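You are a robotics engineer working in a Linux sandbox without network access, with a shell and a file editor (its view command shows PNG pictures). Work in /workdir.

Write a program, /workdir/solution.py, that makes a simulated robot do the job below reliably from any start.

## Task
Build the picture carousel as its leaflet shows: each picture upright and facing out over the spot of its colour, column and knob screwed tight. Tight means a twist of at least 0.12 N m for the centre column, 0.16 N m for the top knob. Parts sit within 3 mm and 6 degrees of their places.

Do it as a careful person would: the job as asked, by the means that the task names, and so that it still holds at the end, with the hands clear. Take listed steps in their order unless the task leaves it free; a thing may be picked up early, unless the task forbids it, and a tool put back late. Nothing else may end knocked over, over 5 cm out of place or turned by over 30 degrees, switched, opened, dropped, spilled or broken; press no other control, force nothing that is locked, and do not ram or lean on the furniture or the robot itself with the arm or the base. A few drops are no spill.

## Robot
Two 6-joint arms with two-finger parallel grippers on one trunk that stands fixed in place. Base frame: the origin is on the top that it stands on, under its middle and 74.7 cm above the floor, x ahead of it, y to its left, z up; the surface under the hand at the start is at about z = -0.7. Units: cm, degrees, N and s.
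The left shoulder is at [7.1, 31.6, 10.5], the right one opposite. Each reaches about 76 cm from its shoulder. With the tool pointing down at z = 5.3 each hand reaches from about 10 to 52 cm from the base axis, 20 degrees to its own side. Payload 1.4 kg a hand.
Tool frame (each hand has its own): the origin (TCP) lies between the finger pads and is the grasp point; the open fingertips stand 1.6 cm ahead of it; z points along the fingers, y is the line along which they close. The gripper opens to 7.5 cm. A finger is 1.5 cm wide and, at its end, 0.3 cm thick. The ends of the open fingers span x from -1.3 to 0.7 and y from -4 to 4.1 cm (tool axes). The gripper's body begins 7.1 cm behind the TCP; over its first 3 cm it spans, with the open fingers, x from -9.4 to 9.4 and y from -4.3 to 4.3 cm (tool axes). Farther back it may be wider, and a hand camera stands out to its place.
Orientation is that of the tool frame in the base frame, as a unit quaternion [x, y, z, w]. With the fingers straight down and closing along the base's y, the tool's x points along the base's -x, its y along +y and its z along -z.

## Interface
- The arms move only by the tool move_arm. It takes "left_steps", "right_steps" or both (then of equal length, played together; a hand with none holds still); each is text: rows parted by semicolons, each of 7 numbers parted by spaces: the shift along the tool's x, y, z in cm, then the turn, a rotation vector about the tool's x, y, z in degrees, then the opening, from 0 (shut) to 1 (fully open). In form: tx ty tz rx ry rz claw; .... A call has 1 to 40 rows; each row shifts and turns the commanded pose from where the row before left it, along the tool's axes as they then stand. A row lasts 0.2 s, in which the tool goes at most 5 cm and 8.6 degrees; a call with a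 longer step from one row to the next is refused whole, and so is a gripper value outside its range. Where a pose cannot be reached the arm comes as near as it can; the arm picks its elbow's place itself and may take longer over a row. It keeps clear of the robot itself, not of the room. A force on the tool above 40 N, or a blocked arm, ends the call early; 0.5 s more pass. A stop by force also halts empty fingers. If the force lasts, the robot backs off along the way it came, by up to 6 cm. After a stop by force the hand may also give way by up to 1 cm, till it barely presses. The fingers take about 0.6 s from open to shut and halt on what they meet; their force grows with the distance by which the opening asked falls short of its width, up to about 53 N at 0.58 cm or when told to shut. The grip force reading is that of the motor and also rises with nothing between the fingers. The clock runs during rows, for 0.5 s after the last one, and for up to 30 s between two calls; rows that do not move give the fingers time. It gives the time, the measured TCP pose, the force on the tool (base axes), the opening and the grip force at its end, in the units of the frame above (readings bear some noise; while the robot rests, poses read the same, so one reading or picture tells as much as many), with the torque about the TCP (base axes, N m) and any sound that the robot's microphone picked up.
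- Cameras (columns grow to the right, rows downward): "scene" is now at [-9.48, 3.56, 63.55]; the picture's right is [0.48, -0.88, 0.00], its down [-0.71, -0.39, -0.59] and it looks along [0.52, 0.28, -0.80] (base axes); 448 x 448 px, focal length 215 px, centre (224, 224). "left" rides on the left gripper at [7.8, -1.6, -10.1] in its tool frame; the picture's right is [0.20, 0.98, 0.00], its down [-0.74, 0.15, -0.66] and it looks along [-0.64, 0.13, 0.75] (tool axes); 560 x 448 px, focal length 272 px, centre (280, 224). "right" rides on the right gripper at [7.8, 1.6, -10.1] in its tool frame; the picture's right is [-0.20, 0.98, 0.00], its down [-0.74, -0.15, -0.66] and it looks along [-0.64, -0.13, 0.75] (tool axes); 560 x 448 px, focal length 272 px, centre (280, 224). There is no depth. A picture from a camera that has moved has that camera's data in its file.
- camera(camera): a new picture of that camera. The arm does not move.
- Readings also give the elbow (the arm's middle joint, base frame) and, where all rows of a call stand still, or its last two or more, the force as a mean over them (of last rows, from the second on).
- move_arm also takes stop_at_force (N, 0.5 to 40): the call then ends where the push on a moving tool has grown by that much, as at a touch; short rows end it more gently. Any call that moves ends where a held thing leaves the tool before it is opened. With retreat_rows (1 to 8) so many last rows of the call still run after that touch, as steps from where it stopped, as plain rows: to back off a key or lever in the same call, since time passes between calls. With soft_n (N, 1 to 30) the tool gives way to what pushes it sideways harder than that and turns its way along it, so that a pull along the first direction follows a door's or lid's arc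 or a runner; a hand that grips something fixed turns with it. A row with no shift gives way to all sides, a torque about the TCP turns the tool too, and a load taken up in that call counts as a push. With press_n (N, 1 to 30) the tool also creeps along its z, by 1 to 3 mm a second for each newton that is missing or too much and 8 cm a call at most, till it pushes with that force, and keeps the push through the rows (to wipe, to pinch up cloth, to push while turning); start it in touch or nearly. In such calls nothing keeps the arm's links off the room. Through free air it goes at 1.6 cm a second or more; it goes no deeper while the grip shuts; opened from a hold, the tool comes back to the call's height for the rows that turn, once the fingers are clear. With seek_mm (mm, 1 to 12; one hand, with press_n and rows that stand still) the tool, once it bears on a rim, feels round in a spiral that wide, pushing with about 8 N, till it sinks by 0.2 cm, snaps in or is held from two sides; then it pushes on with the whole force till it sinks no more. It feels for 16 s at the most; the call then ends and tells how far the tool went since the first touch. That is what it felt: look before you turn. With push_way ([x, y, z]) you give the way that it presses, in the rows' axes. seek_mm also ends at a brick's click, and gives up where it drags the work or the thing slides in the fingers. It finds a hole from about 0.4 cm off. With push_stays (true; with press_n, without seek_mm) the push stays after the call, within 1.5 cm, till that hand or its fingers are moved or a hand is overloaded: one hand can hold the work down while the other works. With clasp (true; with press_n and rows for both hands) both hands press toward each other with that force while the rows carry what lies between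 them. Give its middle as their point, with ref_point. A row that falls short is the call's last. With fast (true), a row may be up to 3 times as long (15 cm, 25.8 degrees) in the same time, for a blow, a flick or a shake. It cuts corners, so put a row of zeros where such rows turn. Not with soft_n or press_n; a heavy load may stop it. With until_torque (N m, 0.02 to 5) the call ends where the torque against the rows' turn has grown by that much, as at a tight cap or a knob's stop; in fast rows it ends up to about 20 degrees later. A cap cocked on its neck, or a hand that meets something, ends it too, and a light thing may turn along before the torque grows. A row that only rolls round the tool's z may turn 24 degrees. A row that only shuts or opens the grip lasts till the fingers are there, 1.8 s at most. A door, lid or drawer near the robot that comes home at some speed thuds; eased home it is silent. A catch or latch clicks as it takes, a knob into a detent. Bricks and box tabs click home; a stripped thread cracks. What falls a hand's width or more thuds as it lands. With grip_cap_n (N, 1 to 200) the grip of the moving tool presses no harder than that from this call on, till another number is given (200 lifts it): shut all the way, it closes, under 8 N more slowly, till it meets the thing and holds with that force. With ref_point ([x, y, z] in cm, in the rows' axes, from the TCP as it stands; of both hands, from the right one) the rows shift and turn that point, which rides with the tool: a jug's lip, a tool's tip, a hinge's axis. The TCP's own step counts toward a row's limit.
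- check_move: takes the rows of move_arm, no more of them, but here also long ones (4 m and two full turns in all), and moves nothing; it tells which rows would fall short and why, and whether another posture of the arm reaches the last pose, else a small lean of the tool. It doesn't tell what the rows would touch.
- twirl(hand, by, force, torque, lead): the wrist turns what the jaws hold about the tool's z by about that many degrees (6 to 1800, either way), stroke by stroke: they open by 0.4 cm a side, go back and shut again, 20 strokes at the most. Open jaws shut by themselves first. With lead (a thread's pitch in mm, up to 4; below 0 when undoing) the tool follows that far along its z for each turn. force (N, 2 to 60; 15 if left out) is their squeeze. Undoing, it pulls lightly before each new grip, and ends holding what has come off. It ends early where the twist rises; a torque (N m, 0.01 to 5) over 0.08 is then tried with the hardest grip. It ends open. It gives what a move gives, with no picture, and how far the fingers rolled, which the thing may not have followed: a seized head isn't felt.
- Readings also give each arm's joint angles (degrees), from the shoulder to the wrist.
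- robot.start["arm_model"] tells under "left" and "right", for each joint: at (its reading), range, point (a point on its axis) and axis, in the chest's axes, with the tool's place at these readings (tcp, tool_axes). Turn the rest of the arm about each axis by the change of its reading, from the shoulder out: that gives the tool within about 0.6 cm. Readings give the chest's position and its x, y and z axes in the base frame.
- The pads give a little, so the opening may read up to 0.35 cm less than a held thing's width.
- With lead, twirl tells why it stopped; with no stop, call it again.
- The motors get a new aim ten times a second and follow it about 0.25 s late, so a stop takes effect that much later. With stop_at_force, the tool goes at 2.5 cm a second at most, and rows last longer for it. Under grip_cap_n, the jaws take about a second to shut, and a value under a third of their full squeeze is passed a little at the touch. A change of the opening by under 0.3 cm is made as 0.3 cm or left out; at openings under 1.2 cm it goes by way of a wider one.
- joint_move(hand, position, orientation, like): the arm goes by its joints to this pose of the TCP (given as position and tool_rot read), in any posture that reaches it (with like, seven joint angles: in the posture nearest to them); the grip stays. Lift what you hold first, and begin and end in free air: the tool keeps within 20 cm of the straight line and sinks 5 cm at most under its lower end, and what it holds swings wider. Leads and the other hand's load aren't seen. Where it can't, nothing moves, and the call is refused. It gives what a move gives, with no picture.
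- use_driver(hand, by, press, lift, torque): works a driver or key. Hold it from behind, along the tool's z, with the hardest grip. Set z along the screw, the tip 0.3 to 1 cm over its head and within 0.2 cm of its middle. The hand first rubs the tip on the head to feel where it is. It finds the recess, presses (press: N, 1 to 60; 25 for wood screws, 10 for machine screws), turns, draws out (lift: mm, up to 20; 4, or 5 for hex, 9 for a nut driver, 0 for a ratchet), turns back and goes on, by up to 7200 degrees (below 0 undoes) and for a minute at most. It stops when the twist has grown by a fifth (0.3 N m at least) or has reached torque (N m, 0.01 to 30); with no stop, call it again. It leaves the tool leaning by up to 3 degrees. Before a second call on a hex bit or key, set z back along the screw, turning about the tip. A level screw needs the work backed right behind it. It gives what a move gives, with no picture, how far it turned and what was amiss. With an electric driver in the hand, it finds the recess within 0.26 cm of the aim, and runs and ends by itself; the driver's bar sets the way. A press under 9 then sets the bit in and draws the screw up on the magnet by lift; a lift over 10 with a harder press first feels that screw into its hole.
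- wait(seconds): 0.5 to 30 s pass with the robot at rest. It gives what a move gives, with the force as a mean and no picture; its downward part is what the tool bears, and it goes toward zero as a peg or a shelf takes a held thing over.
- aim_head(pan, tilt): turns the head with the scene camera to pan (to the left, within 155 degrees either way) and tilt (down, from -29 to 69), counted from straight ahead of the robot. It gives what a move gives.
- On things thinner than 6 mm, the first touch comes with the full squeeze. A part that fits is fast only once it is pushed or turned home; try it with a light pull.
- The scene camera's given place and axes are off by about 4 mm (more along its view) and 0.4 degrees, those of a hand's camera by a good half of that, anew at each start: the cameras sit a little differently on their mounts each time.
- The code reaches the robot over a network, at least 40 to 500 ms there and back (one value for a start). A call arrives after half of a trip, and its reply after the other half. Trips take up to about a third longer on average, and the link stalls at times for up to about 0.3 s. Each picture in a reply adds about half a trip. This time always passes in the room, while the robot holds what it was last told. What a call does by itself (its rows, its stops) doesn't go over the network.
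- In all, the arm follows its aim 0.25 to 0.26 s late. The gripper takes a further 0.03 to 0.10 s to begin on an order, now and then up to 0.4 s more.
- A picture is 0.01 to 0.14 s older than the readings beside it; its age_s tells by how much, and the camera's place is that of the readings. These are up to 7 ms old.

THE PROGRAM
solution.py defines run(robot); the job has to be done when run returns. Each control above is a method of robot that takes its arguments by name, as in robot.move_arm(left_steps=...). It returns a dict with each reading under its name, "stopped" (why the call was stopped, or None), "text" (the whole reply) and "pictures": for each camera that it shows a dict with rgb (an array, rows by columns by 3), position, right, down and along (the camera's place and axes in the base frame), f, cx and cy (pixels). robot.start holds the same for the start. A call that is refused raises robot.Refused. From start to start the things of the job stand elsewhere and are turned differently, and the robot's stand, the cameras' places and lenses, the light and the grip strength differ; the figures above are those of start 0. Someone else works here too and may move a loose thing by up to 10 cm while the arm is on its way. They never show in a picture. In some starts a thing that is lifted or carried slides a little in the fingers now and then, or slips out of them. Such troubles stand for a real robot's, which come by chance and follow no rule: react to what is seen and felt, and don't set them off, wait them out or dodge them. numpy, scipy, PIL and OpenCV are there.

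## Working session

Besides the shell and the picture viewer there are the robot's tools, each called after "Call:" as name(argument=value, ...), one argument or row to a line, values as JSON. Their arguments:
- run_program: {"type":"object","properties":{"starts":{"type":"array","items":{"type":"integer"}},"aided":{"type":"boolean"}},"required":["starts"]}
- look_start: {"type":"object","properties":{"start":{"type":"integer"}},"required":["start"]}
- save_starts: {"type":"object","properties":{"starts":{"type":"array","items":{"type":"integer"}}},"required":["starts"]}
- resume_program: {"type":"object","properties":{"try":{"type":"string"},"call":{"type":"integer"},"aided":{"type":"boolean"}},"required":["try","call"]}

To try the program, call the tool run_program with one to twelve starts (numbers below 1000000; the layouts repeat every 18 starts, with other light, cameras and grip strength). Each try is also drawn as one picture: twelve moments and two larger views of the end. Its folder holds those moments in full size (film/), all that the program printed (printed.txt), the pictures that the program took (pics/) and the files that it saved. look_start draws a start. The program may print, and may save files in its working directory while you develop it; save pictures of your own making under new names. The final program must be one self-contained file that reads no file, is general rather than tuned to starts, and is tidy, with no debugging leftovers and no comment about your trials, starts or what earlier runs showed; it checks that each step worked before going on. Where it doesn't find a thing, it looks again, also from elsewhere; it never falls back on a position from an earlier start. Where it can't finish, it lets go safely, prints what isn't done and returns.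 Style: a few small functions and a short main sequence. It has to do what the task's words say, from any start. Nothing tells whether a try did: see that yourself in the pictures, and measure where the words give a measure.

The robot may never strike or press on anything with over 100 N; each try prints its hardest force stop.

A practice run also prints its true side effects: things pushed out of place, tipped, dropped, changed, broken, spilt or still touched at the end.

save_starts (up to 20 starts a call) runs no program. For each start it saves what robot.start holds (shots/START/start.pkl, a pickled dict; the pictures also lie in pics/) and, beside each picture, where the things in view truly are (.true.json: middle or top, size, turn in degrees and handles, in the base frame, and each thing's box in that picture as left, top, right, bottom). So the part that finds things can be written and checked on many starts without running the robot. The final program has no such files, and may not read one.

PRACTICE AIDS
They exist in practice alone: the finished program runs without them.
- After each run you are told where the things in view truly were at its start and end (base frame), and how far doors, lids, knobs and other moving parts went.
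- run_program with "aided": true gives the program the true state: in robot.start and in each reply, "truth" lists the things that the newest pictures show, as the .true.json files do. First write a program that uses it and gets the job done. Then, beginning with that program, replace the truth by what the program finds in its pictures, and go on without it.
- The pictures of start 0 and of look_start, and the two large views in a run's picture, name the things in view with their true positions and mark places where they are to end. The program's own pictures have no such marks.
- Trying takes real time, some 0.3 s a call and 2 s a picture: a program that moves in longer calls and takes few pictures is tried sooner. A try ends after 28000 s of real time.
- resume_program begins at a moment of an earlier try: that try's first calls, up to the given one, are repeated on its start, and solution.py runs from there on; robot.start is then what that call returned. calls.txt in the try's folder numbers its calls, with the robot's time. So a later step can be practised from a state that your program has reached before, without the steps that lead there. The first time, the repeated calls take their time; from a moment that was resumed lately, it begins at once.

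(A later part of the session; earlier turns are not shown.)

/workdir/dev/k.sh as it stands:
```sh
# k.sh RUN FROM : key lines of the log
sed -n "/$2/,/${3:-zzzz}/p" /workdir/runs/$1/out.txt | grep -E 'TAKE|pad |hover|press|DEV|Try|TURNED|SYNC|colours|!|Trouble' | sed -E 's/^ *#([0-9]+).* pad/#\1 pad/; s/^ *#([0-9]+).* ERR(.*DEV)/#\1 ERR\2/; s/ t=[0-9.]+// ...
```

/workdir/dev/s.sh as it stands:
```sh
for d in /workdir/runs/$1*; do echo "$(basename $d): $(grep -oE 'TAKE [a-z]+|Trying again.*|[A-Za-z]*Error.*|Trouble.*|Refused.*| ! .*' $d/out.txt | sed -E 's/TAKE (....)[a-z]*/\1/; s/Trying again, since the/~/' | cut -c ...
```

```bash
cd /workdir; cat dev/lib.py; sh dev/s.sh 032
```

```text
"""Builds the picture carousel with two arms.

All parts are known shapes whose edges are fitted in the pictures. One Kalman filter holds their
poses together with the errors of the arms and cameras. Lengths are in cm, angles in degrees, and
z = 0 is the table top.
"""
from contextlib import suppress

import cv2
import numpy as np
from numpy.linalg import inv, norm
from scipy.optimize import linear_sum_assignment
from scipy.spatial import ConvexHull
from scipy.spatial.transform import Rotation


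class Trouble(Exception):
    """A step did not work out."""


# ---------------------------------------------------------------- poses

def rot(axis, degrees):
    angle = np.radians(degrees)
    i, j = {"x": (1, 2), "y": (2, 0), "z": (0, 1)}[axis]
    pose = np.zeros(np.shape(angle) + (4, 4)) + np.eye(4)
    pose[..., i, i] = pose[..., j, j] = np.cos(angle)
    pose[..., j, i], pose[..., i, j] = np.sin(angle), -np.sin(angle)
    return pose


def shift(x=0.0, y=0.0, z=0.0):
    place = np.stack(np.broadcast_arrays(x, y, z), -1)
    pose = np.zeros(place.shape[:-1] + (4, 4)) + np.eye(4)
    pose[..., :3, 3] = place
    return pose


def to_pose(twist):
    pose = shift(*twist[:3])
    pose[:3, :3] = Rotation.from_rotvec(twist[3:], degrees=True).as_matrix()
    return pose


def to_twist(pose):
    return np.r_[pose[:3, 3], Rotation.from_matrix(pose[:3, :3]).as_rotvec(degrees=True)]


def adjoint(pose):
    """Carries a small twist from the frame at `pose` to the frame that `pose` is given in."""
    turn = pose[:3, :3]
    return np.block([[turn, np.radians(np.cross(pose[:3, 3], turn.T).T)], [np.zeros((3, 3)), turn]])


def apply(pose, points):
    return points @ np.swapaxes(pose[..., :3, :3], -1, -2) + pose[..., None, :3, 3]


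def yaw_of(pose):
    return np.degrees(np.arctan2(pose[..., 1, 0], pose[..., 0, 0]))


def tilt_of(pose):
    return np.degrees(np.arccos(np.clip(pose[..., 2, 2], -1, 1)))


def wrap(angle, period=360):
    return (angle + period / 2) % period - period / 2


def unit(vectors):
    return vectors / (norm(vectors, axis=-1, keepdims=True) + 1e-12)


# ---------------------------------------------------------------- arm kinematics, from the arm's own base

TOOL = shift(16.63, 0, -4.4) @ rot("y", 90)
LINK_MASSES = [(0, (0, 0, 0)), (1.4, (0, 0, 13)), (1.0, (12, 0, 5)), (0.45, (5, 0, 2)), (0.4, (1, 0, 0)), (0.7, (6, 0, -4))]


def links(side, q):
    """The frame and the axis of each joint."""
    chain = [((0, 0, 10.5), "z", -side, 0), ((2, 0, 0), "y", 1, 0), ((0, 0, 26.4), "y", 1, 90),
             ((24.5, 0, 6), "y", 1, 0), ((7.4, 0, 0), "z", side, 90), ((0, 0, 0), "x", -side, 0)]
    frame, result = np.eye(4), []
    for j, (offset, axis, sign, zero) in enumerate(chain):
        frame = frame @ shift(*offset) @ rot(axis, sign * (q[..., j] - zero))
        result.append((frame, sign * frame[..., :3, "xyz".index(axis)]))
    return result


def forward(side, q):
    return links(side, q)[-1][0] @ TOOL


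def inverse(side, pose):
    """Joint angles for a tool pose; where it is out of reach the elbow comes out straight."""
    wrist = pose @ inv(TOOL)
    x, y, z = np.moveaxis(wrist[..., :3, 3], -1, 0)
    heading = np.arctan2(y, x)
    turn = rot("z", -np.degrees(heading)) @ wrist
    pitch = np.arctan2(-turn[..., 2, 0], turn[..., 0, 0])
    out, up = np.hypot(x, y) - 2 - 7.4 * np.cos(pitch), z - 10.5 + 7.4 * np.sin(pitch)
    upper, fore = 26.4, np.hypot(24.5, 6)
    bend = np.arccos(np.clip((out ** 2 + up ** 2 - upper ** 2 - fore ** 2) / (2 * upper * fore), -1, 1))
    shoulder = np.arctan2(out, up) - np.arctan2(fore * np.sin(bend), upper + fore * np.cos(bend))
    elbow = bend + np.arctan2(6, 24.5)
    swing = np.pi / 2 + side * np.arcsin(np.clip(turn[..., 1, 0], -1, 1))
    roll = side * np.arctan2(turn[..., 1, 2], turn[..., 1, 1])
    return np.degrees(np.stack([-side * heading, shoulder, elbow, pitch + np.pi / 2 - shoulder - elbow, swing, roll], -1))


def gravity_torques(side, q):
    mass, moment, torques = 0, 0, []
    for (frame, axis), (kilos, centre) in zip(links(side, q)[::-1], LINK_MASSES[::-1]):
        mass, moment = mass + kilos, moment + kilos * (frame @ [*centre, 1])[..., :3]
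        torques.append((np.cross(moment - mass * frame[..., :3, 3], [0, 0, -0.0981]) * axis).sum(-1))
    return np.stack(torques[::-1], -1)


# ---------------------------------------------------------------- shapes

def ring(count, radius, phase=0.0, centre=(0, 0)):
    angle = np.radians(phase + np.arange(count) * 360 / count)
    return np.c_[np.cos(angle), np.sin(angle)] * radius + centre


def oblong(length, width):
    return np.array([[1, 1], [-1, 1], [-1, -1], [1, -1]]) * [length / 2, width / 2]


def at_height(outline, z):
    return np.c_[outline, np.full(len(outline), z)]


def solid(corners):
    """The planes of a convex body, always sixteen of them."""
    planes = ConvexHull(corners).equations
    return np.resize(planes[np.unique(planes.round(4) + 0.0, axis=0, return_index=True)[1]], (16, 4))


class Shape:
    """Convex solids, and samples of their edges: point, direction and the normals of both faces."""

    def __init__(self, period, step=0.5):
        self.period, self.step = period, step
        self.edges, self.solids = np.zeros((0, 4, 3)), np.zeros((0, 16, 4))

    def line(self, a, b, one, other):
        count = max(1, int(norm(b - a) / self.step))
        samples = [[a + (b - a) * (i + 0.7) / (count + 0.4), unit(b - a), one, other] for i in range(count)]
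        self.edges = np.concatenate([self.edges, samples])

    def marks(self, outlines, z):
        for outline in outlines:
            corners = at_height(outline, z)
            for a, b in zip(corners, np.roll(corners, -1, 0)):
                self.line(a, b, UP, UP)
        return self

    def prism(self, outline, bottom, top):
        corners, rise = at_height(outline, bottom), UP * (top - bottom)
        normals = unit(np.cross(np.roll(corners, -1, 0) - corners, UP))
        for a, b, normal, before in zip(corners, np.roll(corners, -1, 0), normals, np.roll(normals, 1, 0)):
            self.line(a, b, normal, -UP)
            self.line(a + rise, b + rise, normal, UP)
            self.line(a, a + rise, normal, before)
        coarse = corners[::-(-len(corners) // 14)]
        self.solids = np.concatenate([self.solids, [solid(np.r_[coarse, coarse + rise])]])
        return self


UP = np.array([0.0, 0.0, 1.0])
COLOURS = {"red": 0, "yellow": 50, "green": 125, "blue": 220, "orange": 25, "purple": 278}  # hues, in the spots' order
SOCKETS, SPOTS, POCKETS = ring(6, 6.61), ring(6, 6.57, 30), ring(3, 4.2)

FOOT = Shape(120).prism(ring(48, 5.99), 0, 2.0).prism(ring(10, 0.4), 2.0, 2.9).marks([ring(14, 0.77, 0, c) for c in POCKETS], 2.0)
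GLIDE = Shape(0).prism(ring(14, 0.7), 0.08, 1.02)
TURNTABLE = (Shape(60).prism(ring(6, 8.3), 0, 1.75).prism(ring(24, 1.39), 1.75, 3.5).prism(ring(10, 0.33), 3.5, 4.45)
             .marks([ring(3, 0.92, 180 + 60 * k, c) for k, c in enumerate(SOCKETS)] + [ring(10, 0.53, 0, c) for c in SPOTS], 1.75))
COLUMN = Shape(45, 0.4).prism(ring(8, 1.2, 22.5), 0, 6.95).prism(ring(10, 0.38), 6.95, 10.32)
POST = Shape(120).prism(ring(6, 1.097, 30), 1.02, 9.68).prism(ring(10, 0.13), 9.68, 10.33)
for face in at_height(ring(3, 1), 0):
    for lip in (0.95 * face + 0.19 * np.cross(UP, face), 0.95 * face - 0.19 * np.cross(UP, face)):
        POST.line(lip + 1.3 * UP, lip + 9 * UP, face, face)
PICTURE = Shape(360).prism(oblong(5.6, 0.3), 0, 8.6)  # it faces along its -y
ROOF = (Shape(60).prism(ring(6, 8.3), 0, 0.6).prism(ring(24, 1.48), 0.6, 1.8)
        .marks([ring(10, 0.39, 0, c) for c in SOCKETS], 0.6).marks([ring(10, 0.42)], 1.8))
COLLAR = Shape(0).prism(ring(20, 1.1), 0, 0.9).marks([ring(10, 0.45)], 0.9)
KNOB = Shape(0).prism(ring(24, 1.28), 0, 1.85)
POST_RACK = Shape(180, 0.8).prism(oblong(10, 15), 0, 1.6)
PICTURE_RACK = Shape(180, 0.8).prism(oblong(16, 17), 0, 1.6)
TRAY = Shape(180, 0.8).marks([np.concatenate([ring(12, 1.1, 90 * k, c)[:4] for k, c in enumerate(oblong(6.4, 19.7))])], 0.85)
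LEAFLET = Shape(360, 1.0).prism(oblong(0.4, 42), 0.3, 30)

OPEN_FINGERS = Shape(0, 0.2)  # their outline, in the tool's frame
for mirror in ([1, 1, 1], [1, -1, 1]):
    corners = np.array([(0.63, 5.89, -4.3), (0.67, 4.53, -1.17), (0.68, 4.03, 1.54), (0.68, 3.75, 1.54), (-0.55, 3.8, 1.62),
                        (-3.93, 3.64, -3.63)]) * mirror
    for a, b in zip(corners, corners[1:]):
        OPEN_FINGERS.line(a, b, -UP, -UP)
FINGER = np.array([solid([(x, y, z) for z, xs, ys in sections for x in xs for y in ys]) for sections in (
    [(1.7, (-0.6, 0.8), (-0.08, 0.4)), (-1.3, (-2.7, 0.9), (0.0, 0.85))],
    [(-1.3, (-2.7, 0.9), (0.0, 0.9)), (-7.0, (-8.5, 1.3), (0.2, 3.3))])])
PALM = np.array([solid([(x, y, z) for x in (-9.4, 0.6) for y in (-6, 6) for z in (-6.3, -25)])])


# ---------------------------------------------------------------- what is believed

class Belief:
    """A Kalman filter over the errors of everything that has signed up with it."""

    def __init__(self):
        self.covariance, self.owners = np.zeros((0, 0)), []

    def sign_up(self, owner, count):
        size = len(self.covariance)
        self.covariance = np.pad(self.covariance, (0, count))
        self.owners.append(owner)
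        return np.arange(size, size + count)

    def forget(self, index, doubt):
        self.covariance[index, :] = self.covariance[:, index] = 0
        self.loosen(index, doubt)

    def loosen(self, index, doubt):
        self.covariance[index, index] += np.square(doubt)

    def update(self, offset, information, jacobian, spread):
        cross = self.covariance @ jacobian.T
        step = cross @ np.linalg.solve(spread, offset)
        shrink = cross @ information @ inv(np.eye(len(offset)) + spread @ information) @ cross.T
        self.covariance -= (shrink + shrink.T) / 2
        for owner in self.owners:
            owner.correct(step[owner.index])


class Frame:
    """An uncertain pose on another frame, on an arm or, without a parent, on the table."""

    def __init__(self, belief, parent, local, doubt):
        self.belief, self.index = belief, belief.sign_up(self, 6)
        self.put(parent, local, doubt)

    def put(self, parent, local, doubt):
        self.parent, self.local = parent, local
        self.belief.forget(self.index, doubt)

    def loosen(self, doubt):
        self.belief.loosen(self.index, doubt)

    def correct(self, step):
        self.local = self.local @ to_pose(step)

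    def pose(self):
        return self.parent.pose() @ self.local if self.parent else self.local

    def jacobian(self):
        jacobian = self.parent.jacobian() if self.parent else np.zeros((6, len(self.belief.covariance)))
        jacobian[:, self.index] = adjoint(self.pose())
        return jacobian


class Part(Frame):
    def __init__(self, belief, name, shape, parent, local, doubt):
        super().__init__(belief, parent, local, doubt)
        self.name, self.shape = name, shape

    def family(self):
        """This part and all that rests on it."""
        return [self] + [part for child in self.belief.owners if child.parent is self for part in child.family()]

    def solids(self):
        return self.shape.solids @ inv(self.pose())


# ---------------------------------------------------------------- seeing

def moved(pose, edges):
    edges = edges @ pose[:3, :3].T
    edges[:, 0] += pose[:3, 3]
    return edges


def hidden(points, eye, solids):
    """Which points have a solid between themselves and the eye."""
    near = solids[..., :3] @ points.T + solids[..., 3:] + 0.03
    far = (solids[..., :3] @ eye + solids[..., 3])[..., None]
    crossing = near / (near - far + 1e-12)
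    enter = np.where(near > far, crossing, 0).max(1, initial=0)
    leave = np.where(near > far, 1, crossing).min(1, initial=1)
    return (enter < leave).any(0)


def sample(image, pixels):
    return cv2.remap(image, pixels.astype(np.float32), None, cv2.INTER_LINEAR)


class View:
    """One picture, in which parts are found by their edges."""

    def __init__(self, picture, camera, covered):
        self.camera, self.covered, self.rgb = camera, covered, picture["rgb"]
        self.focal, self.centre = picture["f"], np.array([picture["cx"], picture["cy"]]) - 0.5
        smooth = cv2.GaussianBlur(self.rgb.astype(np.float32), (0, 0), 0.6)
        dx, dy = cv2.Scharr(smooth, -1, 1, 0) / 32, cv2.Scharr(smooth, -1, 0, 1) / 32
        grain = 1.5 + 1.5 * np.median(norm(np.hypot(dx, dy), axis=2))
        self.dx, self.dy = dx / grain, dy / grain
        self.evidence = np.array([self.edges_across(angle) for angle in np.arange(8) * np.pi / 8])

    def edges_across(self, angle):
        across = norm(self.dx * float(np.cos(angle)) + self.dy * float(np.sin(angle)), axis=2)
        along = norm(self.dy * float(np.cos(angle)) - self.dx * float(np.sin(angle)), axis=2)
        strength = np.maximum(across - 1.5 * along, 0) ** 2
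        evidence = cv2.GaussianBlur(cv2.dilate(strength / (strength + 1), np.ones((3, 3))), (0, 0), 1.3)
        return np.pad(evidence[1:-1, 1:-1], 1, constant_values=0.2)

    def project(self, points):
        return points[..., :2] / np.maximum(points[..., 2:], 0.5) * self.focal + self.centre

    def trace(self, pose, edges):
        """Pixels of the edge samples, and the directions across them, for a pose before the camera."""
        pixels = self.project(apply(pose, edges[:, 0]))
        along = self.project(apply(pose, edges[:, 0] + 0.01 * edges[:, 1])) - pixels
        return pixels, along[..., ::-1] * [-1, 1]

    def shows(self, points):
        camera = self.camera.pose()
        pixels = self.project(apply(inv(camera), points))
        inside = ((pixels > 4) & (pixels < np.array(self.rgb.shape[1::-1]) - 5)).all(1)
        inside[inside] = ~self.covered(points[inside], self.camera)
        return inside

    def visible_edges(self, part):
        if part.shape is OPEN_FINGERS:
            return part.shape.edges
        edges = np.concatenate([moved(member.pose(), member.shape.edges) for member in part.family()])
        sight = unit(self.camera.pose()[:3, 3] - edges[:, 0])
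        facing = (edges[:, 2:] * sight[:, None]).sum(2) > 0
        bend = (edges[:, 2] * edges[:, 3]).sum(1)
        edges = edges[np.where((bend > 0.8) & (bend < 0.9999), facing[:, 0] != facing[:, 1], facing.any(1))]
        return moved(inv(part.pose()), edges[self.shows(edges[:, 0])])

    def motion(self, pose, edges):
        """How far each sample moves across its edge, in pixels, for a small twist of the part."""
        points, across = apply(pose, edges[:, 0]), unit(self.trace(pose, edges)[1])
        slope = np.c_[across, -(across * points[:, :2]).sum(1) / points[:, 2]] * self.focal / points[:, 2:] @ pose[:3, :3]
        return np.c_[slope, np.radians(np.cross(edges[:, 0], slope))]

    def rate(self, pose, edges, twists):
        poses = shift(*twists[:, :3].T)
        poses[:, :3, :3] = Rotation.from_rotvec(twists[:, 3:], degrees=True).as_matrix()
< truncated lines 353-1235 >
...n at its end."""
    centre, forces = arm.held.pose()[:3, 3], np.interp(np.arange(len(way)) - len(way), [-9, -5], [min(10, force), force])
    goals = [q + arm.strain(q, centre, -push * UP) for q, push in zip(way, forces)]
    arm.move(goals[:-5:2] + goals[-5:], 2)
    return arm.reply[arm.name + "_torque"][2]


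@persistent
def screw(bench, part, start, home, tight):
    """Screws the part onto its stud. The push on it brakes the turntable, which slips before the thread can strip."""
    table = bench.turntable
    arm, seat = fetch(bench, part, table, shift(0, 0, start) @ ANY_TURN)
    set_in(bench, arm, table, seat)
    whole, rest = arc(bench, arm, table.pose() @ shift(0, 0, home - start) @ seat)
    stroke(arm, rest, 3)
    twists, force = [], 150 * tight + 8
    while len(twists) < 3 or twists[-1] - np.median(twists[:4]) < 1.4 * tight:
        if len(twists) * len(whole) * 7.5 > 3600:
            raise Trouble(f"the {part.name} does not get tight")
        arm.send([arm.q] * 2)
        arm.open(gap_for(part) + 0.4)
        arm.move(whole[::-3], 3)
        grip(arm, part)
        twists.append(stroke(arm, whole, force))
        if twists[-1] - np.median(twists[:4]) > 0.08 and arm.reply[arm.name + "_contact_force"][2] < 31:
            force += 3
    arm.send([arm.q] * 2)
    table.loosen(sliding(0.1, 18))
    track(bench.look(arm), table)
    part.put(table, shift(0, 0, home) @ rot("z", yaw_of(inv(table.pose()) @ part.pose())), standing(0.02, 2))
    let_go(arm, part)


def turn_table(bench, degrees):
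    """Turns the turntable by its column."""
    column, table, count = bench.column, bench.turntable, int(abs(degrees) / 100) + 1
    for _ in range(count):
        turns = rot("z", np.linspace(0, degrees / count, 15))
        _, arm, grasp, _ = plan(bench, column, column.pose() @ turns[-1:], 0)
        reach(bench, arm, column, grasp)
        arm.move([q + arm.strain(q, column.pose()[:3, 3], -3 * UP) for q in arm.solve(column.pose() @ turns @ grasp)])
        table.local = table.local @ turns[-1]
        table.loosen(sliding(0.1, 4))
        let_go(arm, column)
        track(bench.look(arm), table)


def inspect(bench, part):
    """Yields close views of the part, each from somewhere else."""
    for arm in sorted(bench.arms, key=lambda arm: norm((part.pose() - arm.base.pose())[:2, 3])):
        used, arm.opening = [], FULL_GAP
        bench.park(bench.other(arm))
        while len(used) < 3 and (q := viewpoint(bench, arm, part, used, (14, 22))) is not None:
            used.append(q)
            bench.travel(arm, q)
            yield bench.look(arm)


def tell_colours(bench, part, patches):
    """For each colour, the number of the patch on the part that has it."""
    hues = np.full(len(patches), np.nan)
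    for view in inspect(bench, part):
        if track(view, part):
            hues = np.where(np.isnan(hues), [view.hue(apply(part.pose(), patch)) for patch in patches], hues)
            misfit = np.nan_to_num(wrap(np.subtract.outer(list(COLOURS.values()), hues))) ** 2
            rows, numbers = linear_sum_assignment(misfit)
            if not np.isnan(hues).any() and misfit[rows, numbers].max() < 50 ** 2:
                return dict(zip(COLOURS, numbers))
    raise Trouble(f"the colours on the {part.name} cannot be told")


# ---------------------------------------------------------------- the leaflet's steps

def fit_glides(bench):
    for glide, pocket in zip(bench.glides, POCKETS):
        mount(bench, glide, bench.foot, shift(*pocket, 1.2) @ ANY_TURN)


def fit_turntable(bench):
    mount(bench, bench.turntable, bench.foot, shift(0, 0, 2.3) @ ANY_TURN)
    bench.turntable.put(None, level(bench.turntable.pose(), 2.3), standing(0.1, 1))
    bench.foot.put(bench.turntable, shift(0, 0, -2.3), standing(0.03, 0))


def fit_column(bench):
    bench.column.loosen(sliding(0.3, 15))
    screw(bench, bench.column, 4.1, 3.5, 0.12)


def fit_posts(bench):
    def distance(pose):
        return norm((pose - bench.arms[0].base.pose())[:2, 3])

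    sockets = [rot("z", 60 * k) @ shift(SOCKETS[0, 0], 0, 0.75) for k in range(6)]
    sockets.sort(key=lambda socket: -distance(bench.turntable.pose() @ socket))
    for post, socket in zip(sorted(bench.posts, key=lambda post: distance(post.pose())), sockets):
        mount(bench, post, bench.turntable, socket @ rot("z", np.arange(0, 360, 120)))


def fit_pictures(bench):
    table, border = bench.turntable, np.array([(x, -0.15, 8.35) for x in np.linspace(-2.4, 2.4, 9)])
    spots = tell_colours(bench, table, [at_height(ring(5, 0.2, 0, spot), 1.75) for spot in SPOTS])
    pictures = tell_colours(bench, bench.picture_rack, [apply(picture.local, border) for picture in bench.pictures])
    for colour in COLOURS:
        picture = bench.pictures[pictures[colour]]
        seat = rot("z", 120 + 60 * spots[colour]) @ shift(0, -5.72, 1.75)
        costs = {turn: choice[0] + 0.8 * (turn != 0) + abs(turn) / 400 for turn in range(-160, 181, 20)
                 if (choice := plan_turned(bench, picture, seat, turn))}
        turn = min(costs, key=costs.get, default=0)
        if turn:
            turn_table(bench, turn)
        mount(bench, picture, table, seat[None])


def plan_turned(bench, picture, seat, turn):
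    table, pose = bench.turntable, bench.turntable.local
    table.local = pose @ rot("z", turn)
    choice = plan(bench, picture, table.pose() @ seat[None], FITS["picture"][0])
    table.local = pose
    return choice


def fit_roof(bench):
    mount(bench, bench.roof, bench.turntable, shift(0, 0, 10.45) @ rot("z", np.arange(0, 360, 60)))


def fit_collar(bench):
    mount(bench, bench.collar, bench.turntable, shift(0, 0, 12.25) @ ANY_TURN)


def fit_knob(bench):
    screw(bench, bench.knob, 13.6, 13.15, 0.16)
import pickle,sys,time
np.set_printoptions(precision=2,suppress=True,linewidth=200)
def overlay(view,parts,sc=1.5):
    im=cv2.resize((255*(view.rgb/255.)**.75).astype(np.uint8),None,fx=sc,fy=sc,interpolation=cv2.INTER_CUBIC)
    for p in parts:
        e=view.visible_edges(p)
        for u in view.project(apply(inv(view.camera.pose())@p.pose(),e[:,0])):
            cv2.circle(im,tuple((((u+.5)*sc-.5)*16).round().astype(int).tolist()),14,(0,255,255),-1,cv2.LINE_AA,4)
    return im
class Spy:
    def __init__(s,robot,n=0): s.r=robot;s.n=n;s.start=robot.start;s.Refused=robot.Refused;s.pics=0;s.truth=[];s.t=0
    def __getattr__(s,k):
        if k.startswith('__'):raise AttributeError(k)
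        f=getattr(s.r,k)
        def g(**kw):
            s.n+=1;r=f(**kw);s.t=r.get('time',s.t)
            if r.get('truth'):s.truth=r['truth'];s.watch()
            if k!='camera':
                for l in r['text'].split('\n'):
                    if l and not l.startswith(('time','left_','right_','chest','head')) and 'joints allow' not in l and 'stops so far' not in l:print('\n   !',k,l,end='')
            return r
        return g
    def watch(s):
        for t in s.truth:
            if 'centre' in t and not any(k in t['name'] for k in ('glide','grooved')) and any(k in t['name'] for k in ('carousel','turnt','small','rack','tray','collar','knob','column')) and (t['centre'][2]-t['size'][2]/2<1.5 or 'turnt' in t['name']):
                o=DBG.get(t['name']);n=np.r_[t['centre'],t['yaw'],t['tilt']]
                if o is None or norm((o-n)[:3])>.25 or abs(wrap(o-n)[3:]).max()>3.5:
                    if o is not None and DBG.get('held','?') not in t['name']:print(' MOVED',t['name'].replace('small ',''),fm((n-o)[:3],1),round(wrap(n[3]-o[3])),'tilt',int(n[4]),end='')
                    DBG[t['name']]=n
    def __reduce__(s): return (int,())
DBG=dict(n=0)
def hook():
    sys.stdout=open('out.txt','w',buffering=1)
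    i0,f0,m0=View.__init__,View.fit,View.match
    def init(s,*a):
        i0(s,*a);s.no=DBG['n'];DBG['n']+=1;s.done=[]
    def match(s,p):
        r=m0(s,p);s.last=r;return r
    def fit(s,p,*a):
        ok=f0(s,p,*a);s.done.append(p)
        tw=s.last[1][0] if s.last[1] else np.zeros(6)
        print(f'\n  #{s.no}' if len(s.done)==1 else ',',f'{p.name} {s.last[0]:.2f}{"" if ok else " NO"}',fm(tw,1) if ok and (norm(tw[:3])>.25 or norm(tw[3:])>1.5) else '',end='')
        if ok and s.camera.parent and DBG.get('log',1):
            P=[o for o in p.belief.owners if isinstance(o,Part)];s.good=getattr(s,'good',[])+p.family()
            pickle.dump(dict(png=cv2.imencode('.png',s.rgb)[1],f=s.focal,c=s.centre,C=s.camera.pose(),parts=[(o.name,o.pose(),o.solids(),o in s.good) for o in P],hand=s.camera.parent.solids()),open(f'v{s.no}.pkl','wb'))
        cv2.imwrite(f'o{s.no}.jpg',overlay(s,s.done)[::(1 if s.camera.parent is None else -1),::(1 if s.camera.parent is None else -1),::-1]);return ok
    View.__init__,View.fit,View.match=init,fit,match
    def wrapf(name,after):
        f=globals()[name]
        def g(*a,**k):
            r=f(*a,**k);after(r,*a,**k);return r
        globals()[name]=g
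    wrapf('landing',lambda r,arm,*a:print(f' m{r[1]:.1f}',end=''))
    wrapf('hold',lambda r,arm,p:DBG.update(held=p.name))
    wrapf('let_go',lambda *a,**k:DBG.update(held='?'))
    r0=reach
    def reach2(b,arm,p,g):
        print('\nTAKE',p.name,f't={b.robot.t} call={b.robot.n}',arm.name,'pitch',round(180-tilt_of(g)),arm.solve(p.pose()@g).round().astype(int).tolist(),end='');r0(b,arm,p,g)
    globals()['reach']=reach2
    o0=offer
    def offer2(b,arm,base,mouth,*a):
        DBG.update(b=b,base=base,mouth=mouth);q=o0(b,arm,base,mouth,*a);where('hover',arm);return q
    globals()['offer']=offer2
    for n in ('dip','feel','press'):wrapf(n,lambda r,arm,*a,n=n:where(n,arm))
    wrapf('watch',lambda r,b,arm,base:rel(b,arm.held,base))
    wrapf('mount',lambda r,b,p,base,*a,**k:(rel(b,p,base),print(' DEV',fm(to_twist(inv(DBG['mouth']@shift(0,0,-FITS[p.name][0]))@p.local)),end=''),save(b,f'c{b.robot.n}')))
    wrapf('screw',lambda r,b,p,*a,**k:(rel(b,p,b.turntable),save(b,f'c{b.robot.n}')))
    wrapf('stroke',lambda r,arm,way,f:print(f' s{len(way)}/{f:.0f}/{arm.reply[arm.name+"_contact_force"][2]:.0f}:{r}',end=''))
    wrapf('tell_colours',lambda r,*a:print('\ncolours',[int(x) for x in r.values()],end=''))
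    wrapf('turn_table',lambda r,b,d:print('\nTURNED',d,end=''))
    wrapf('height_over',lambda r,p,m:print(' ',fm((inv(m)@p.pose())[:3,3]),end='',sep=''))
    t0=Arm.trim
    def trim(s,goal,j):
        q=s.q.copy();t0(s,goal,j)
        if DBG.get('trim'):print('\n    want',fm(np.where(j,goal-q,0)),'got',fm(s.q-q),'lead',fm(s.aim-s.q),end='')
    Arm.trim=trim
    s0=Arm.get_in_step
    def gis(s):
        q=s.q.copy();s0(s)
        if abs(s.q-q).max()>1.2 or not s.in_step:print(' SYNC',s.in_step,fm(s.q-q,1),end='')
    Arm.get_in_step=gis
    wrapf('touch',lambda *a:print(' TOUCH',end=''))
    h0=View.hue
    View.hue=lambda s,p:(h:=h0(s,p),print(f' h{h:.0f}',end=''))[0]
    g0=grip
    def grip2(arm,p,*a,**k):
        T=inv(arm.pose())@p.pose();h=apply(inv(T),pad_of(p))[0,2];arm.held or print(' pad',h.round(2),fm((apply(T,h*UP)[0]-pad_of(p))[:2]),end='')
        try:return g0(arm,p,*a,**k)
        finally:arm.held or print(' gap',arm.gap,end='')
    globals()['grip']=grip2
def true(b,p):
    c=apply(p.pose(),UP*(10.4 if p.name=='post' else 3 if p.name=='foot' else p.shape.edges[:,0,2].max())/2)[0]
    T=[t for t in b.robot.truth if p.name in t['name'] and 'centre' in t]
    if T:
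        t=min(T,key=lambda t:norm(np.array(t['centre'])-c));print('\n   TRUE',p.name,t['centre'],t['yaw'],t['tilt'],t['foot_top_z'],'est',c,round(float(yaw_of(p.pose())),1),round(float(tilt_of(p.pose())),1),end='')
class Pk(pickle.Pickler):
    def persistent_id(s,o):
        if isinstance(o,type) and globals().get(o.__name__) is o and o.__module__==Pk.__module__:return o.__name__
        if isinstance(o,Shape):return [k for k,v in globals().items() if v is o][0]
class Unp(pickle.Unpickler):
    def persistent_load(s,n): return globals()[n]
def save(b,name,*extra):
    print('\nSAVE',name,'call',b.robot.n,'t',b.robot.t)
    with open(name+'.pkl','wb') as f:Pk(f).dump((b,b.robot.n,extra))
def restore(robot,path=None):
    import io,zlib,base64
    b,n,extra=Unp(open(path,'rb') if path else io.BytesIO(zlib.decompress(base64.b64decode(CHECK)))).load();b.robot=robot and Spy(robot,n)
    for a in b.arms:a.robot=b.robot
    if hasattr(robot,'T') and type(robot).__name__=='Fake':robot.T={a.name:shift(6,30*a.side)@forward(a.side,a.aim) for a in b.arms}
    return b,extra
def guarded(f):
    def run(robot):
        import traceback
        hook()
        try:f(robot)
        except Exception:print(''.join(traceback.format_exc().splitlines(True)[-1:]),file=sys.stdout);traceback.print_exc(file=open('tb.txt','w'))
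    return run
def fm(v,d=2):return '('+' '.join(f'{x:.{d}f}'.replace('0.','.') if abs(x)<1 else f'{x:.{d}f}' for x in v)+')'
def where(tag,arm):
    t=to_twist(inv(DBG['base'].pose()@DBG['mouth'])@arm.held.pose())
    print('\n  ' if tag in('hover','press') else '',tag,fm(t[:3]),fm(t[3:],0),'F',round(arm.reply[arm.name+'_contact_force'][2]),end='')
def truth_of(b,p):
    h=dict(post=10.4,foot=3,turntable=4.5).get(p.name,p.shape.edges[:,0,2].max());c=apply(p.pose(),UP*h/2)[0]
    T=[t for t in b.robot.truth if p.name in t['name'] and 'centre' in t and ('rack' in p.name)==('rack' in t['name'])]
    return c,min(T,key=lambda t:norm(np.array(t['centre'])-c),default=None)
def rel(b,p,base):
    (c,t),(c0,t0)=truth_of(b,p),truth_of(b,base)
    t0=DBG[base]=t0 or DBG.get(base)
    if t and t0 and norm(t['centre']-c)<3:print(' ERR',fm(c-c0-t['centre']+t0['centre']),'z',round(t['centre'][2]-t['size'][2]/2-t0['centre'][2]+t0['size'][2]/2,2),'tilt',t['tilt'],t0['tilt'],end='')
032_start1: 2 glid ~ glide is not where it was. 2 glid turn colu 6 post pict colu pict colu pict colu pict 3 ~ picture does not go in. Trouble: the picture does not go in 
032_start2: 3 glid turn colu 6 post 2 pict 2 colu 2 pict 2 colu pict colu pict 3 ~ picture does not go in. Trouble: the picture does not go in 
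032_start3: 3 glid turn colu 6 post 2 pict colu pict colu pict colu pict colu pict roof coll knob ~ knob is not in the fingers. 2 ~ knob is out of reach. Trouble: the knob is out of reach 
032_start4: 3 glid turn 3 ~ column is out of reach. Trouble: the column is out of reach 
032_start48: 3 glid turn ! move_arm stopped in row 4 (left hand): the held thing left the tool; the commanded pose is now the measured turn colu 6 post pict colu pict colu pict colu pict colu pict colu pict roof 3 ~ turntable is not where it was. Trouble: the turntable is not where it was 
032_start5: 3 glid turn colu 6 post colu pict colu 2 pict 2 colu pict colu pict colu pict roof coll knob 
032_start6: glid 2 ~ glide does not go in. glid ! move_arm stopped in row 1 (left hand): the held thing left the tool; the commanded pose is now the measured 2 ~ glide is out of reach. Trouble: the glide is out of reach 
032_start7: 3 glid turn colu 6 post 2 colu 2 pict 2 colu 3 pict ~ picture does not go in. 2 colu pict roof 3 ~ turntable is not where it was. coll knob 
```

```bash
cd /workdir; for s in 1 2; do echo == $s; W=700 sh dev/k.sh 032_start$s 'TAKE pict'; echo; done
```

```text
== 1

 picture call=442 left pitch 25 #121 pad 7.86 (-.18 .05) gap 0.22 dip (.03 .05 -1.38) (1 3 0) F -1 press (-.17 -.02 -8.63) (1 3 0) F 6 (-.17 -.02 .07) #128 ERR (.04 -.10 .23) z 1.75 0 DEV (.00 .01 .23 -.24 .14 -.80) 
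 column call=479 left pitch 10 #131 pad 5.91 (-.19 .00) gap 2.11 T -58 TURNED -60 
 picture call=493 left pitch 20 SYNC True (.4 -.0 1.0 -1.4 .1 .1) #135 pad 7.5 (-.14 .15) gap 0.22 dip (.09 .02 -1.15) (1 2 0) F 0 press (.12 -.04 -8.51) (1 2 0) F 6 (.12 -.04 .19) #140 ERR (.13 -.17 .37) z 1.75 0 DEV (.00 -.00 .38 .21 .03 -.30) 
 column call=522 left pitch 10 #143 pad 5.9 (-.16 -.05) gap 2.11 T -57 TURNED -60 
 picture call=538 left pitch 20 SYNC True (.0 1.4 -3.3 .0 .0 .0) #147 pad 7.19 (-.02 .12) gap 0.22 dip (.14 -.24 -.13) (-0 -0 -0) F 3 (.14 -.24 -.13) (.60 -.05 -.06) (.12 .07 -.11) (.51 -.03 -.03) (-.14 -.05 -.09) (.49 .06 -.06) (.21 -.12 -.11) (.16 .33 -.07) feel (.16 .33 -.07) (0 -1 -0) F 6 dip (.27 -.14 -.16) (-0 -1 -0) F 2 (.27 -.14 -.16) T 4 tilt 2 (.61 -.08 -.14) (-.03 .19 -.10) (.52 -.07 -.08) (.30 -.00 -.14) (.14 .35 -.11) (.04 -.21 -.09) (.20 .36 -.10) feel (.20 .36 -.10) (0 -1 -0) F 5 dip (.31 -.22 -.14) (-0 -1 -0) F 2 (.31 -.22 -.14) (.21 -.09 -.10) (-.02 -.02 -.10) (.65 .00 -.10) (.33 -.05 -.12) (.16 .18 -.12) (-.60 -.12 -.64) (.54 .19 -1.32) feel (.54 .19 -1.32) (0 -0 0) F 2 pre
 column call=614 left pitch 10 #161 pad 5.75 (-.11 -.09) gap 2.12 T -79 TURNED -80 
 picture call=633 left pitch 20 SYNC True (-.0 .7 -3.4 .1 -.1 .1) #166 pad 7.53 (-.07 .12) gap 0.22 dip (.41 -.26 -.24) (0 1 -0) F 2 (.41 -.26 -.24) (.39 -.06 -.20) (-.08 -.18 -.19) (.25 .10 -.13) (-.38 -.30 -.25) T 0 (.75 .60 -.15) (.22 .04 -.23) (.18 .27 -.22) feel (.18 .27 -.22) (0 -1 -0) F 3 dip (.25 -.27 -.30) (-0 -0 -0) F 4 (.25 -.27 -.30) (.30 -.14 -.27) (.07 -.08 -.25) (.37 .32 -.08) (-.18 -.24 -.26) (.26 .19 -.10) (-.12 -.35 -.25) (.15 -.04 -.27) feel (.15 -.04 -.27) (-0 -0 -0) F 7 T 1 dip (-.01 -.23 -.22) (-0 0 0) F 4 (-.01 -.23 -.22) T 0 tilt 4 (.28 -.24 -.23) (.07 .03 -.19) (.53 .24 -.06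) (-.18 -.38 -.25) (.14 .17 -.09) (.14 -.42 -.24) (.07 -.01 -.24) feel (.07 -.01 -.24) (-0 -1 

== 2

 picture call=394 left pitch 20 #116 pad 7.51 (-.04 .08) gap 0.22 dip (-.53 -.52 -.79) (-3 5 0) F 1 press (.08 -.03 -8.30) (-2 5 0) F 6 (.08 -.03 .40) press (.10 -.07 -8.37) (-2 4 0) F 7 (.10 -.07 .33) T 0 tilt 4 press (.21 -.13 -8.47) (-2 4 0) F 8 (.21 -.13 .23) T 0 #122 ERR (-.10 -.02 -.11) z 1.85 0 DEV (-.00 -.00 -.01 .18 .06 -.27) 
 picture call=429 left pitch 15 #125 pad 7.32 (-.13 .02) gap 0.19 dip (.10 -.06 -1.34) (2 3 -0) F -2 T 0 tilt 4 press (.05 -.14 -8.72) (2 3 0) F 2 (.05 -.14 -.02) T 0 #130 ERR (.01 -.07 .09) z 1.85 0 DEV (-.00 -.01 .19 .36 -.02 .20) 
 column call=457 left pitch 5 #133 pad 5.48 (-.28 .09) gap 2.11 T -49 tilt 1 
 column call=472 left pitch 5 #137 pad 5.44 (-.25 .09) gap 2.11 T -49 tilt 1 TURNED -100 
 picture call=487 left pitch 15 #141 pad 7.67 (-.00 .17) gap 0.22 dip (-.01 .12 -1.42) (0 5 0) F -1 press (.09 -.18 -8.47) (0 4 -1) F 4 (.09 -.18 .23) press (.14 -.10 -8.62) (0 4 -0) F 5 (.14 -.10 .08) #146 ERR (.11 -.05 -.28) z 1.85 0 DEV (.00 .00 -.18 -.22 .01 -.23) 
 picture call=514 left pitch 20 #149 pad 7.55 (.02 .11) gap 0.22 dip (.04 -.13 -1.51) (3 1 -1) F -2 press (-.05 -.15 -8.55) (3 1 -1) F 4 (-.05 -.15 .15) #154 ERR (.03 -.03 -.35) z 1.85 0 DEV (.00 -.00 -.24 .18 -.04 .14) 
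 column call=541 left pitch 5 #157 pad 5.34 (-.26 -.11) gap 2.11 T -59 tilt 1 
 column call=555 left pitch 5 #161 pad 5.33 (-.25 -.21) gap 2.11 T -59 tilt 1 TURNED -120 
 picture call=570 left pitch 15 #165 pad 7.71 (-.09 .03) gap 0.22 dip (.05 -.01 -1.45) (-0 4 0) F 0 press (-.06 -.02 -7.47) (-0 3 -0) F 4 (-.06 -.02 1.23) press (-.08 -.02 -7.57) (-0 3 -0) F 5 (-.08 -.02 1.13) press (-.13 -.07 -7.65) (-0 2 -0) F 9 (-.13 -.07 1.05) #170 ERR (-.30 .15 -1.26) z 2.85 tilt 2 0 DEV (-.00 -.01 -.16 .48 -.05 .74) 
 column call=598 left pitch 5 #173 pad 5.4 (-.35 -.12) gap 2.11 T -59 tilt 1 TURNED -60 
 picture call=612 left pitch 15 #177 pad 7.62 (-.01 .03) gap 0.22 dip (.52 .03 .00) (-0 1 -0) F 7 (.52 .03 .00) (.20 .11 .08) (-.26 -.07 .13) (.34 .01 .10) (.01 -.07 .15) (.28 .14 .10) (.02 -.07 .12) (.19 .34 .12) feel (.19 .34 .12) (0 -1 0) F 4 dip (.48 -.30 .05) (-1 0 -0) F 7 (.48 -.30 .05) (.32 -.10 .16) (-.14 -.11 .14) (.36 .04 .13) (-.19 -.10 .12) (.40 .10 .09) (-.03 -.09 .11) (.23 .18 .12) feel (.23 .18 .12) (-0 -1 0) F 7 dip (.73 -.19 .08) (-0 -0 -0) F 4 (.73 -.19 .08) (.43 -.12 .14) (-.30 -.11 .13) (.27 -.06 .08) (-.26 -.16 .13) (.28 .10 .10) (-.08 -.13 .10) (.19 .15 .09) feel (.19 .15 .09) (-0 -1 0) F 7 dip (.59 -.25 .04) (-0 -0 -0) F 6 (.59 -.25 .04) (.36 -.07 .15) (-.31 -.07 .13) 
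```

```bash
cd /workdir; cat dev/raw.py dev/mm.py; ls runs/032_start2 | grep -v '^[ov][0-9]' | head -50; ls runs/032_start2/pics | tail -5; grep -n -A12 '#147' runs/032_start1/out.txt | cut -c1-900
```

```text
import sys,pickle,cv2,numpy as np
# raw.py HALF SCALE run:n:x:y ... (x, y in the upright picture)
h,sc=int(sys.argv[1]),float(sys.argv[2]);ims=[]
for a in sys.argv[3:]:
    r,n,x,y=a.split(':');x,y=int(x),int(y);d=pickle.load(open(f'/workdir/runs/{r}/v{n}.pkl','rb'));im=np.pad(cv2.imdecode(d['png'],1)[::-1,::-1,::-1],((h,h),(h,h),(0,0)))
    ims.append(cv2.resize((255*(im[y:y+2*h,x:x+2*h]/255)**.6).astype(np.uint8),None,fx=sc,fy=sc,interpolation=cv2.INTER_CUBIC))
cv2.imwrite('/workdir/v/m.png',np.hstack(ims))
import sys,cv2,numpy as np
# mm.py COLS SCALE run:n ...
cols,sc=int(sys.argv[1]),float(sys.argv[2]);ims=[]
for a in sys.argv[3:]:
    if ':' in a:r,a=a.split(':')
    im=cv2.resize(cv2.imread(f'/workdir/runs/{r}/o{a}.jpg'),(int(560*sc),int(448*sc)),interpolation=cv2.INTER_AREA);cv2.putText(im,r[9:]+':'+a,(5,18),0,.6,(0,255,255),2);ims.append(im)
while len(ims)%cols: ims.append(ims[0]*0)
cv2.imwrite('/workdir/v/m.png',np.vstack([np.hstack(ims[i:i+cols]) for i in range(0,len(ims),cols)]))
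c104.pkl
c130.pkl
c158.pkl
c223.pkl
c249.pkl
c276.pkl
c302.pkl
c329.pkl
c358.pkl
c384.pkl
c429.pkl
c457.pkl
c514.pkl
c541.pkl
c598.pkl
c64.pkl
cal.pkl
calls.txt
film
film.png
out.txt
pics
printed.txt
solution.py
tb.txt
984_left.png
986_left.json
986_left.png
997_left.json
997_left.png
223:  #147 picture rack 0.68 , picture 0.74  pad 7.19 (-.02 .12) gap 0.22
224-  #148 picture 0.82 
225-  #149 turntable 0.60 (-.1 -.2 .1 .0 -.1 -.1), picture 0.70  ERR (-.00 .02 -.03) z 13.05 tilt 5 0
226-  #150 turntable 0.60 , picture 0.70  ERR (.01 -.01 -.04) z 13.05 tilt 5 0 m4.1 m3.4 m1.4 m2.0 m1.6
227-  #151 turntable 0.60 , picture 0.67  ERR (.05 -.05 -.09) z 11.15 tilt 2 0 m1.0
228-   hover (-.15 .07 .62) (-1 -1 0) F 2 dip (.14 -.24 -.13) (-0 -0 -0) F 3 (.14 -.24 -.13) (.60 -.05 -.06) (.12 .07 -.11) (.51 -.03 -.03) (-.14 -.05 -.09) (.49 .06 -.06) (.21 -.12 -.11) (.16 .33 -.07) feel (.16 .33 -.07) (0 -1 -0) F 6
229-  #152 turntable 0.59 (-.0 .0 -.0 .1 -.0 3.6), picture 0.65  ERR (-.03 .03 -.08) z 11.25 tilt 3 0 m7.5 m2.5 m1.4 m1.4 m1.0
230-  #153 turntable 0.60 , picture 0.71  ERR (-.05 -.01 -.04) z 11.35 tilt 3 0 m1.4 m1.0 m1.3 m1.0 m0.5
231-  #154 turntable 0.61 , picture 0.69  ERR (-.01 .01 -.02) z 11.35 tilt 3 0 m0.7
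232-   hover (-.04 .08 .88) (-1 -2 -0) F 0 dip (.27 -.14 -.16) (-0 -1 -0) F 2 (.27 -.14 -.16) MOVED turntable (.0 -.1 .0) 4 tilt 2 (.61 -.08 -.14) (-.03 .19 -.10) (.52 -.07 -.08) (.30 -.00 -.14) (.14 .35 -.11) (.04 -.21 -.09) (.20 .36 -.10) feel (.20 .36 -.10) (0 -1 -0) F 5
233-  #155 turntable 0.59 , picture 0.62  ERR (.02 -.08 -.08) z 11.25 tilt 3 0 m6.5 m3.0 m1.1 m0.5
234-  #156 turntable 0.60 , picture 0.72  ERR (.03 -.11 -.06) z 11.85 tilt 4 0 m0.6
235-   hover (-.15 .01 1.35) (-1 -3 -0) F 0 dip (.31 -.22 -.14) (-0 -1 -0) F 2 (.31 -.22 -.14) (.21 -.09 -.10) (-.02 -.02 -.10) (.65 .00 -.10) (.33 -.05 -.12) (.16 .18 -.12) (-.60 -.12 -.64) (.54 .19 -1.32) feel (.54 .19 -1.32) (0 -0 0) F 2
```

```bash
cd /workdir; python3 dev/raw.py 130 3 032_start2:170:250:240 032_start1:158:250:240; sed -n 236,245p runs/032_start1/out.txt | cut -c1-400
```

```text
   press (.51 .28 -7.92) (-0 -2 -0) F 3 (.51 .28 .78)
   press (.49 .25 -8.08) (-1 -1 -0) F 6 (.49 .25 .62) MOVED turntable (.0 .0 .0) 4 tilt 1
   press (.44 .21 -8.20) (-0 -1 -0) F 8 (.44 .21 .50)
  #157 turntable 0.49 (-.0 -.0 .0 .2 .1 3.3), picture 0.81 (-.0 .0 .3 -.1 .1 -1.2) ERR (-.19 -.16 -.41) z 2.45 tilt 3 0 DEV (.00 .00 .29 -.06 .07 -1.20)
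SAVE c614 call 614 t 1090.0

TAKE column t=1090.0 call=614 left pitch 10 [32, 18, 84, 73, 96, 55]
  #158 turntable 0.50 , column 0.68  m1.4 m1.6 m2.4 m0.6
  #159 turntable 0.46 , column 0.67  m1.2 m0.5
  #160 turntable 0.46 , column 0.66  m0.5
```

View /workdir/v/m.png

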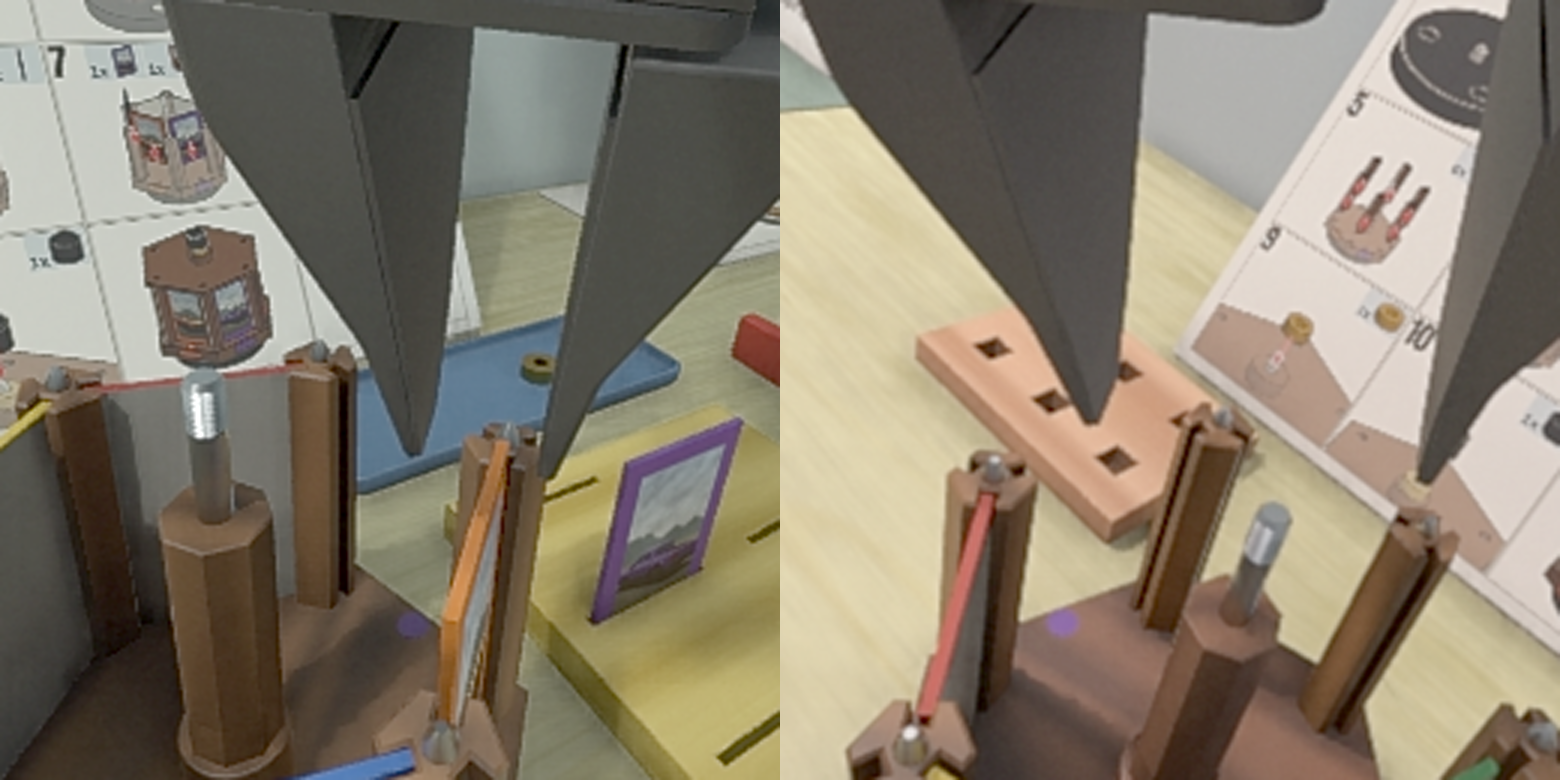

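```bash
cd /workdir; python3 dev/mm.py 3 0.95 032_start2:171 172 174 032_start1:157 161 162
```

```text
(no output)
```

View /workdir/v/m.png

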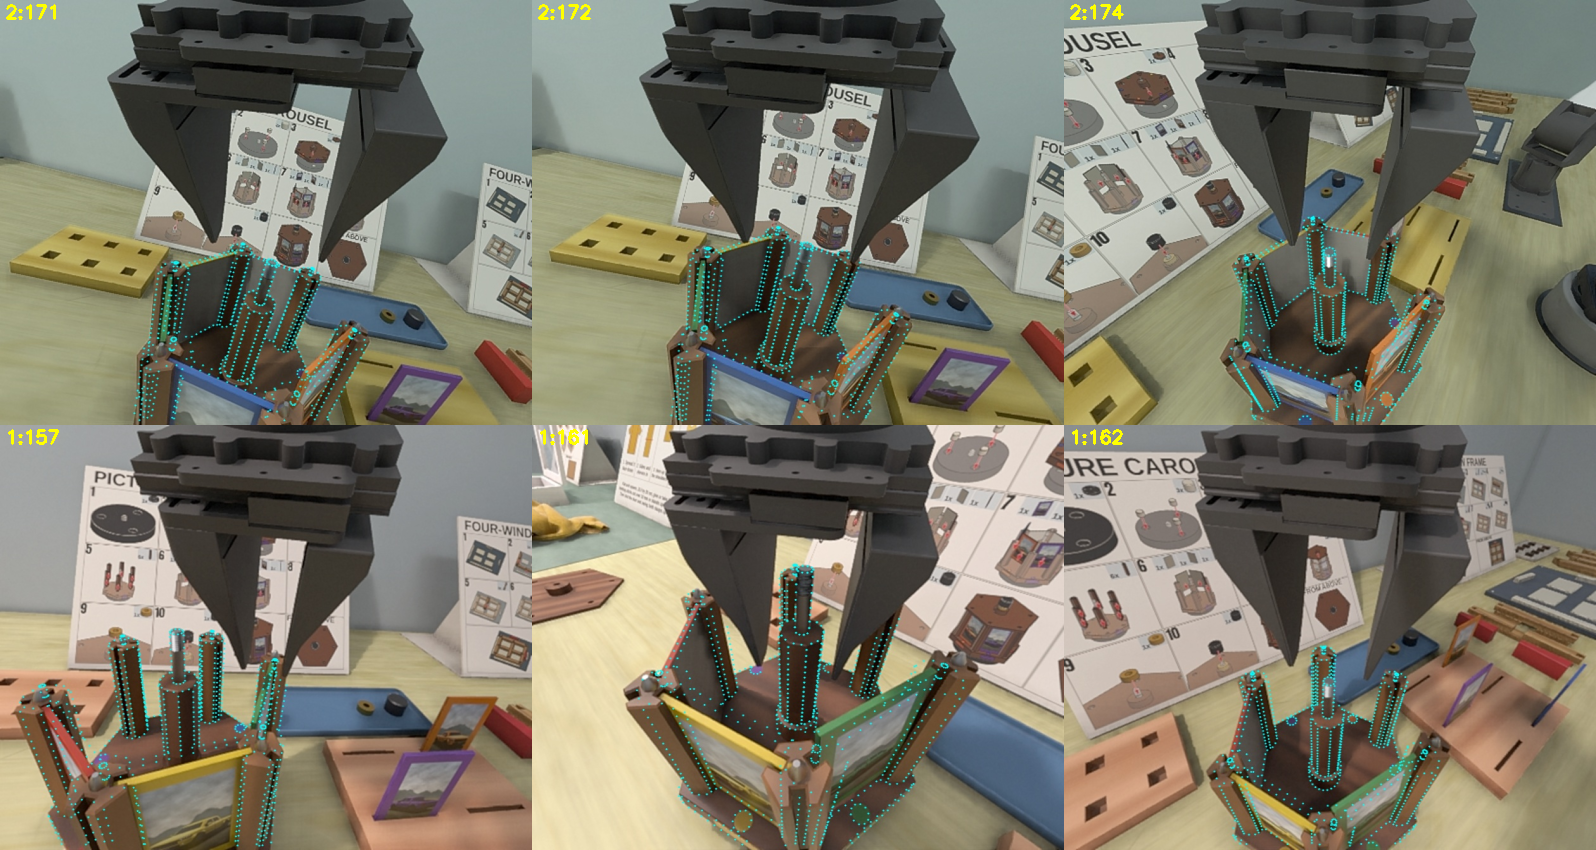

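```bash
cd /workdir; python3 dev/raw.py 70 4 032_start2:174:350:370 032_start1:161:300:340 032_start1:161:430:270; python3 - <<E
import json,glob
import os
print(sorted(os.listdir('/workdir/runs/032_start2/film')))
E
tail -40 runs/032_start2/printed.txt | cut -c1-200
```

```text
['00_0s.png', '01_38s.png', '02_113s.png', '03_179s.png', '04_279s.png', '05_544s.png', '06_674s.png', '07_924s.png', '08_1137s.png', '09_1393s.png', '10_1840s.png', '11_1952s.png']
```

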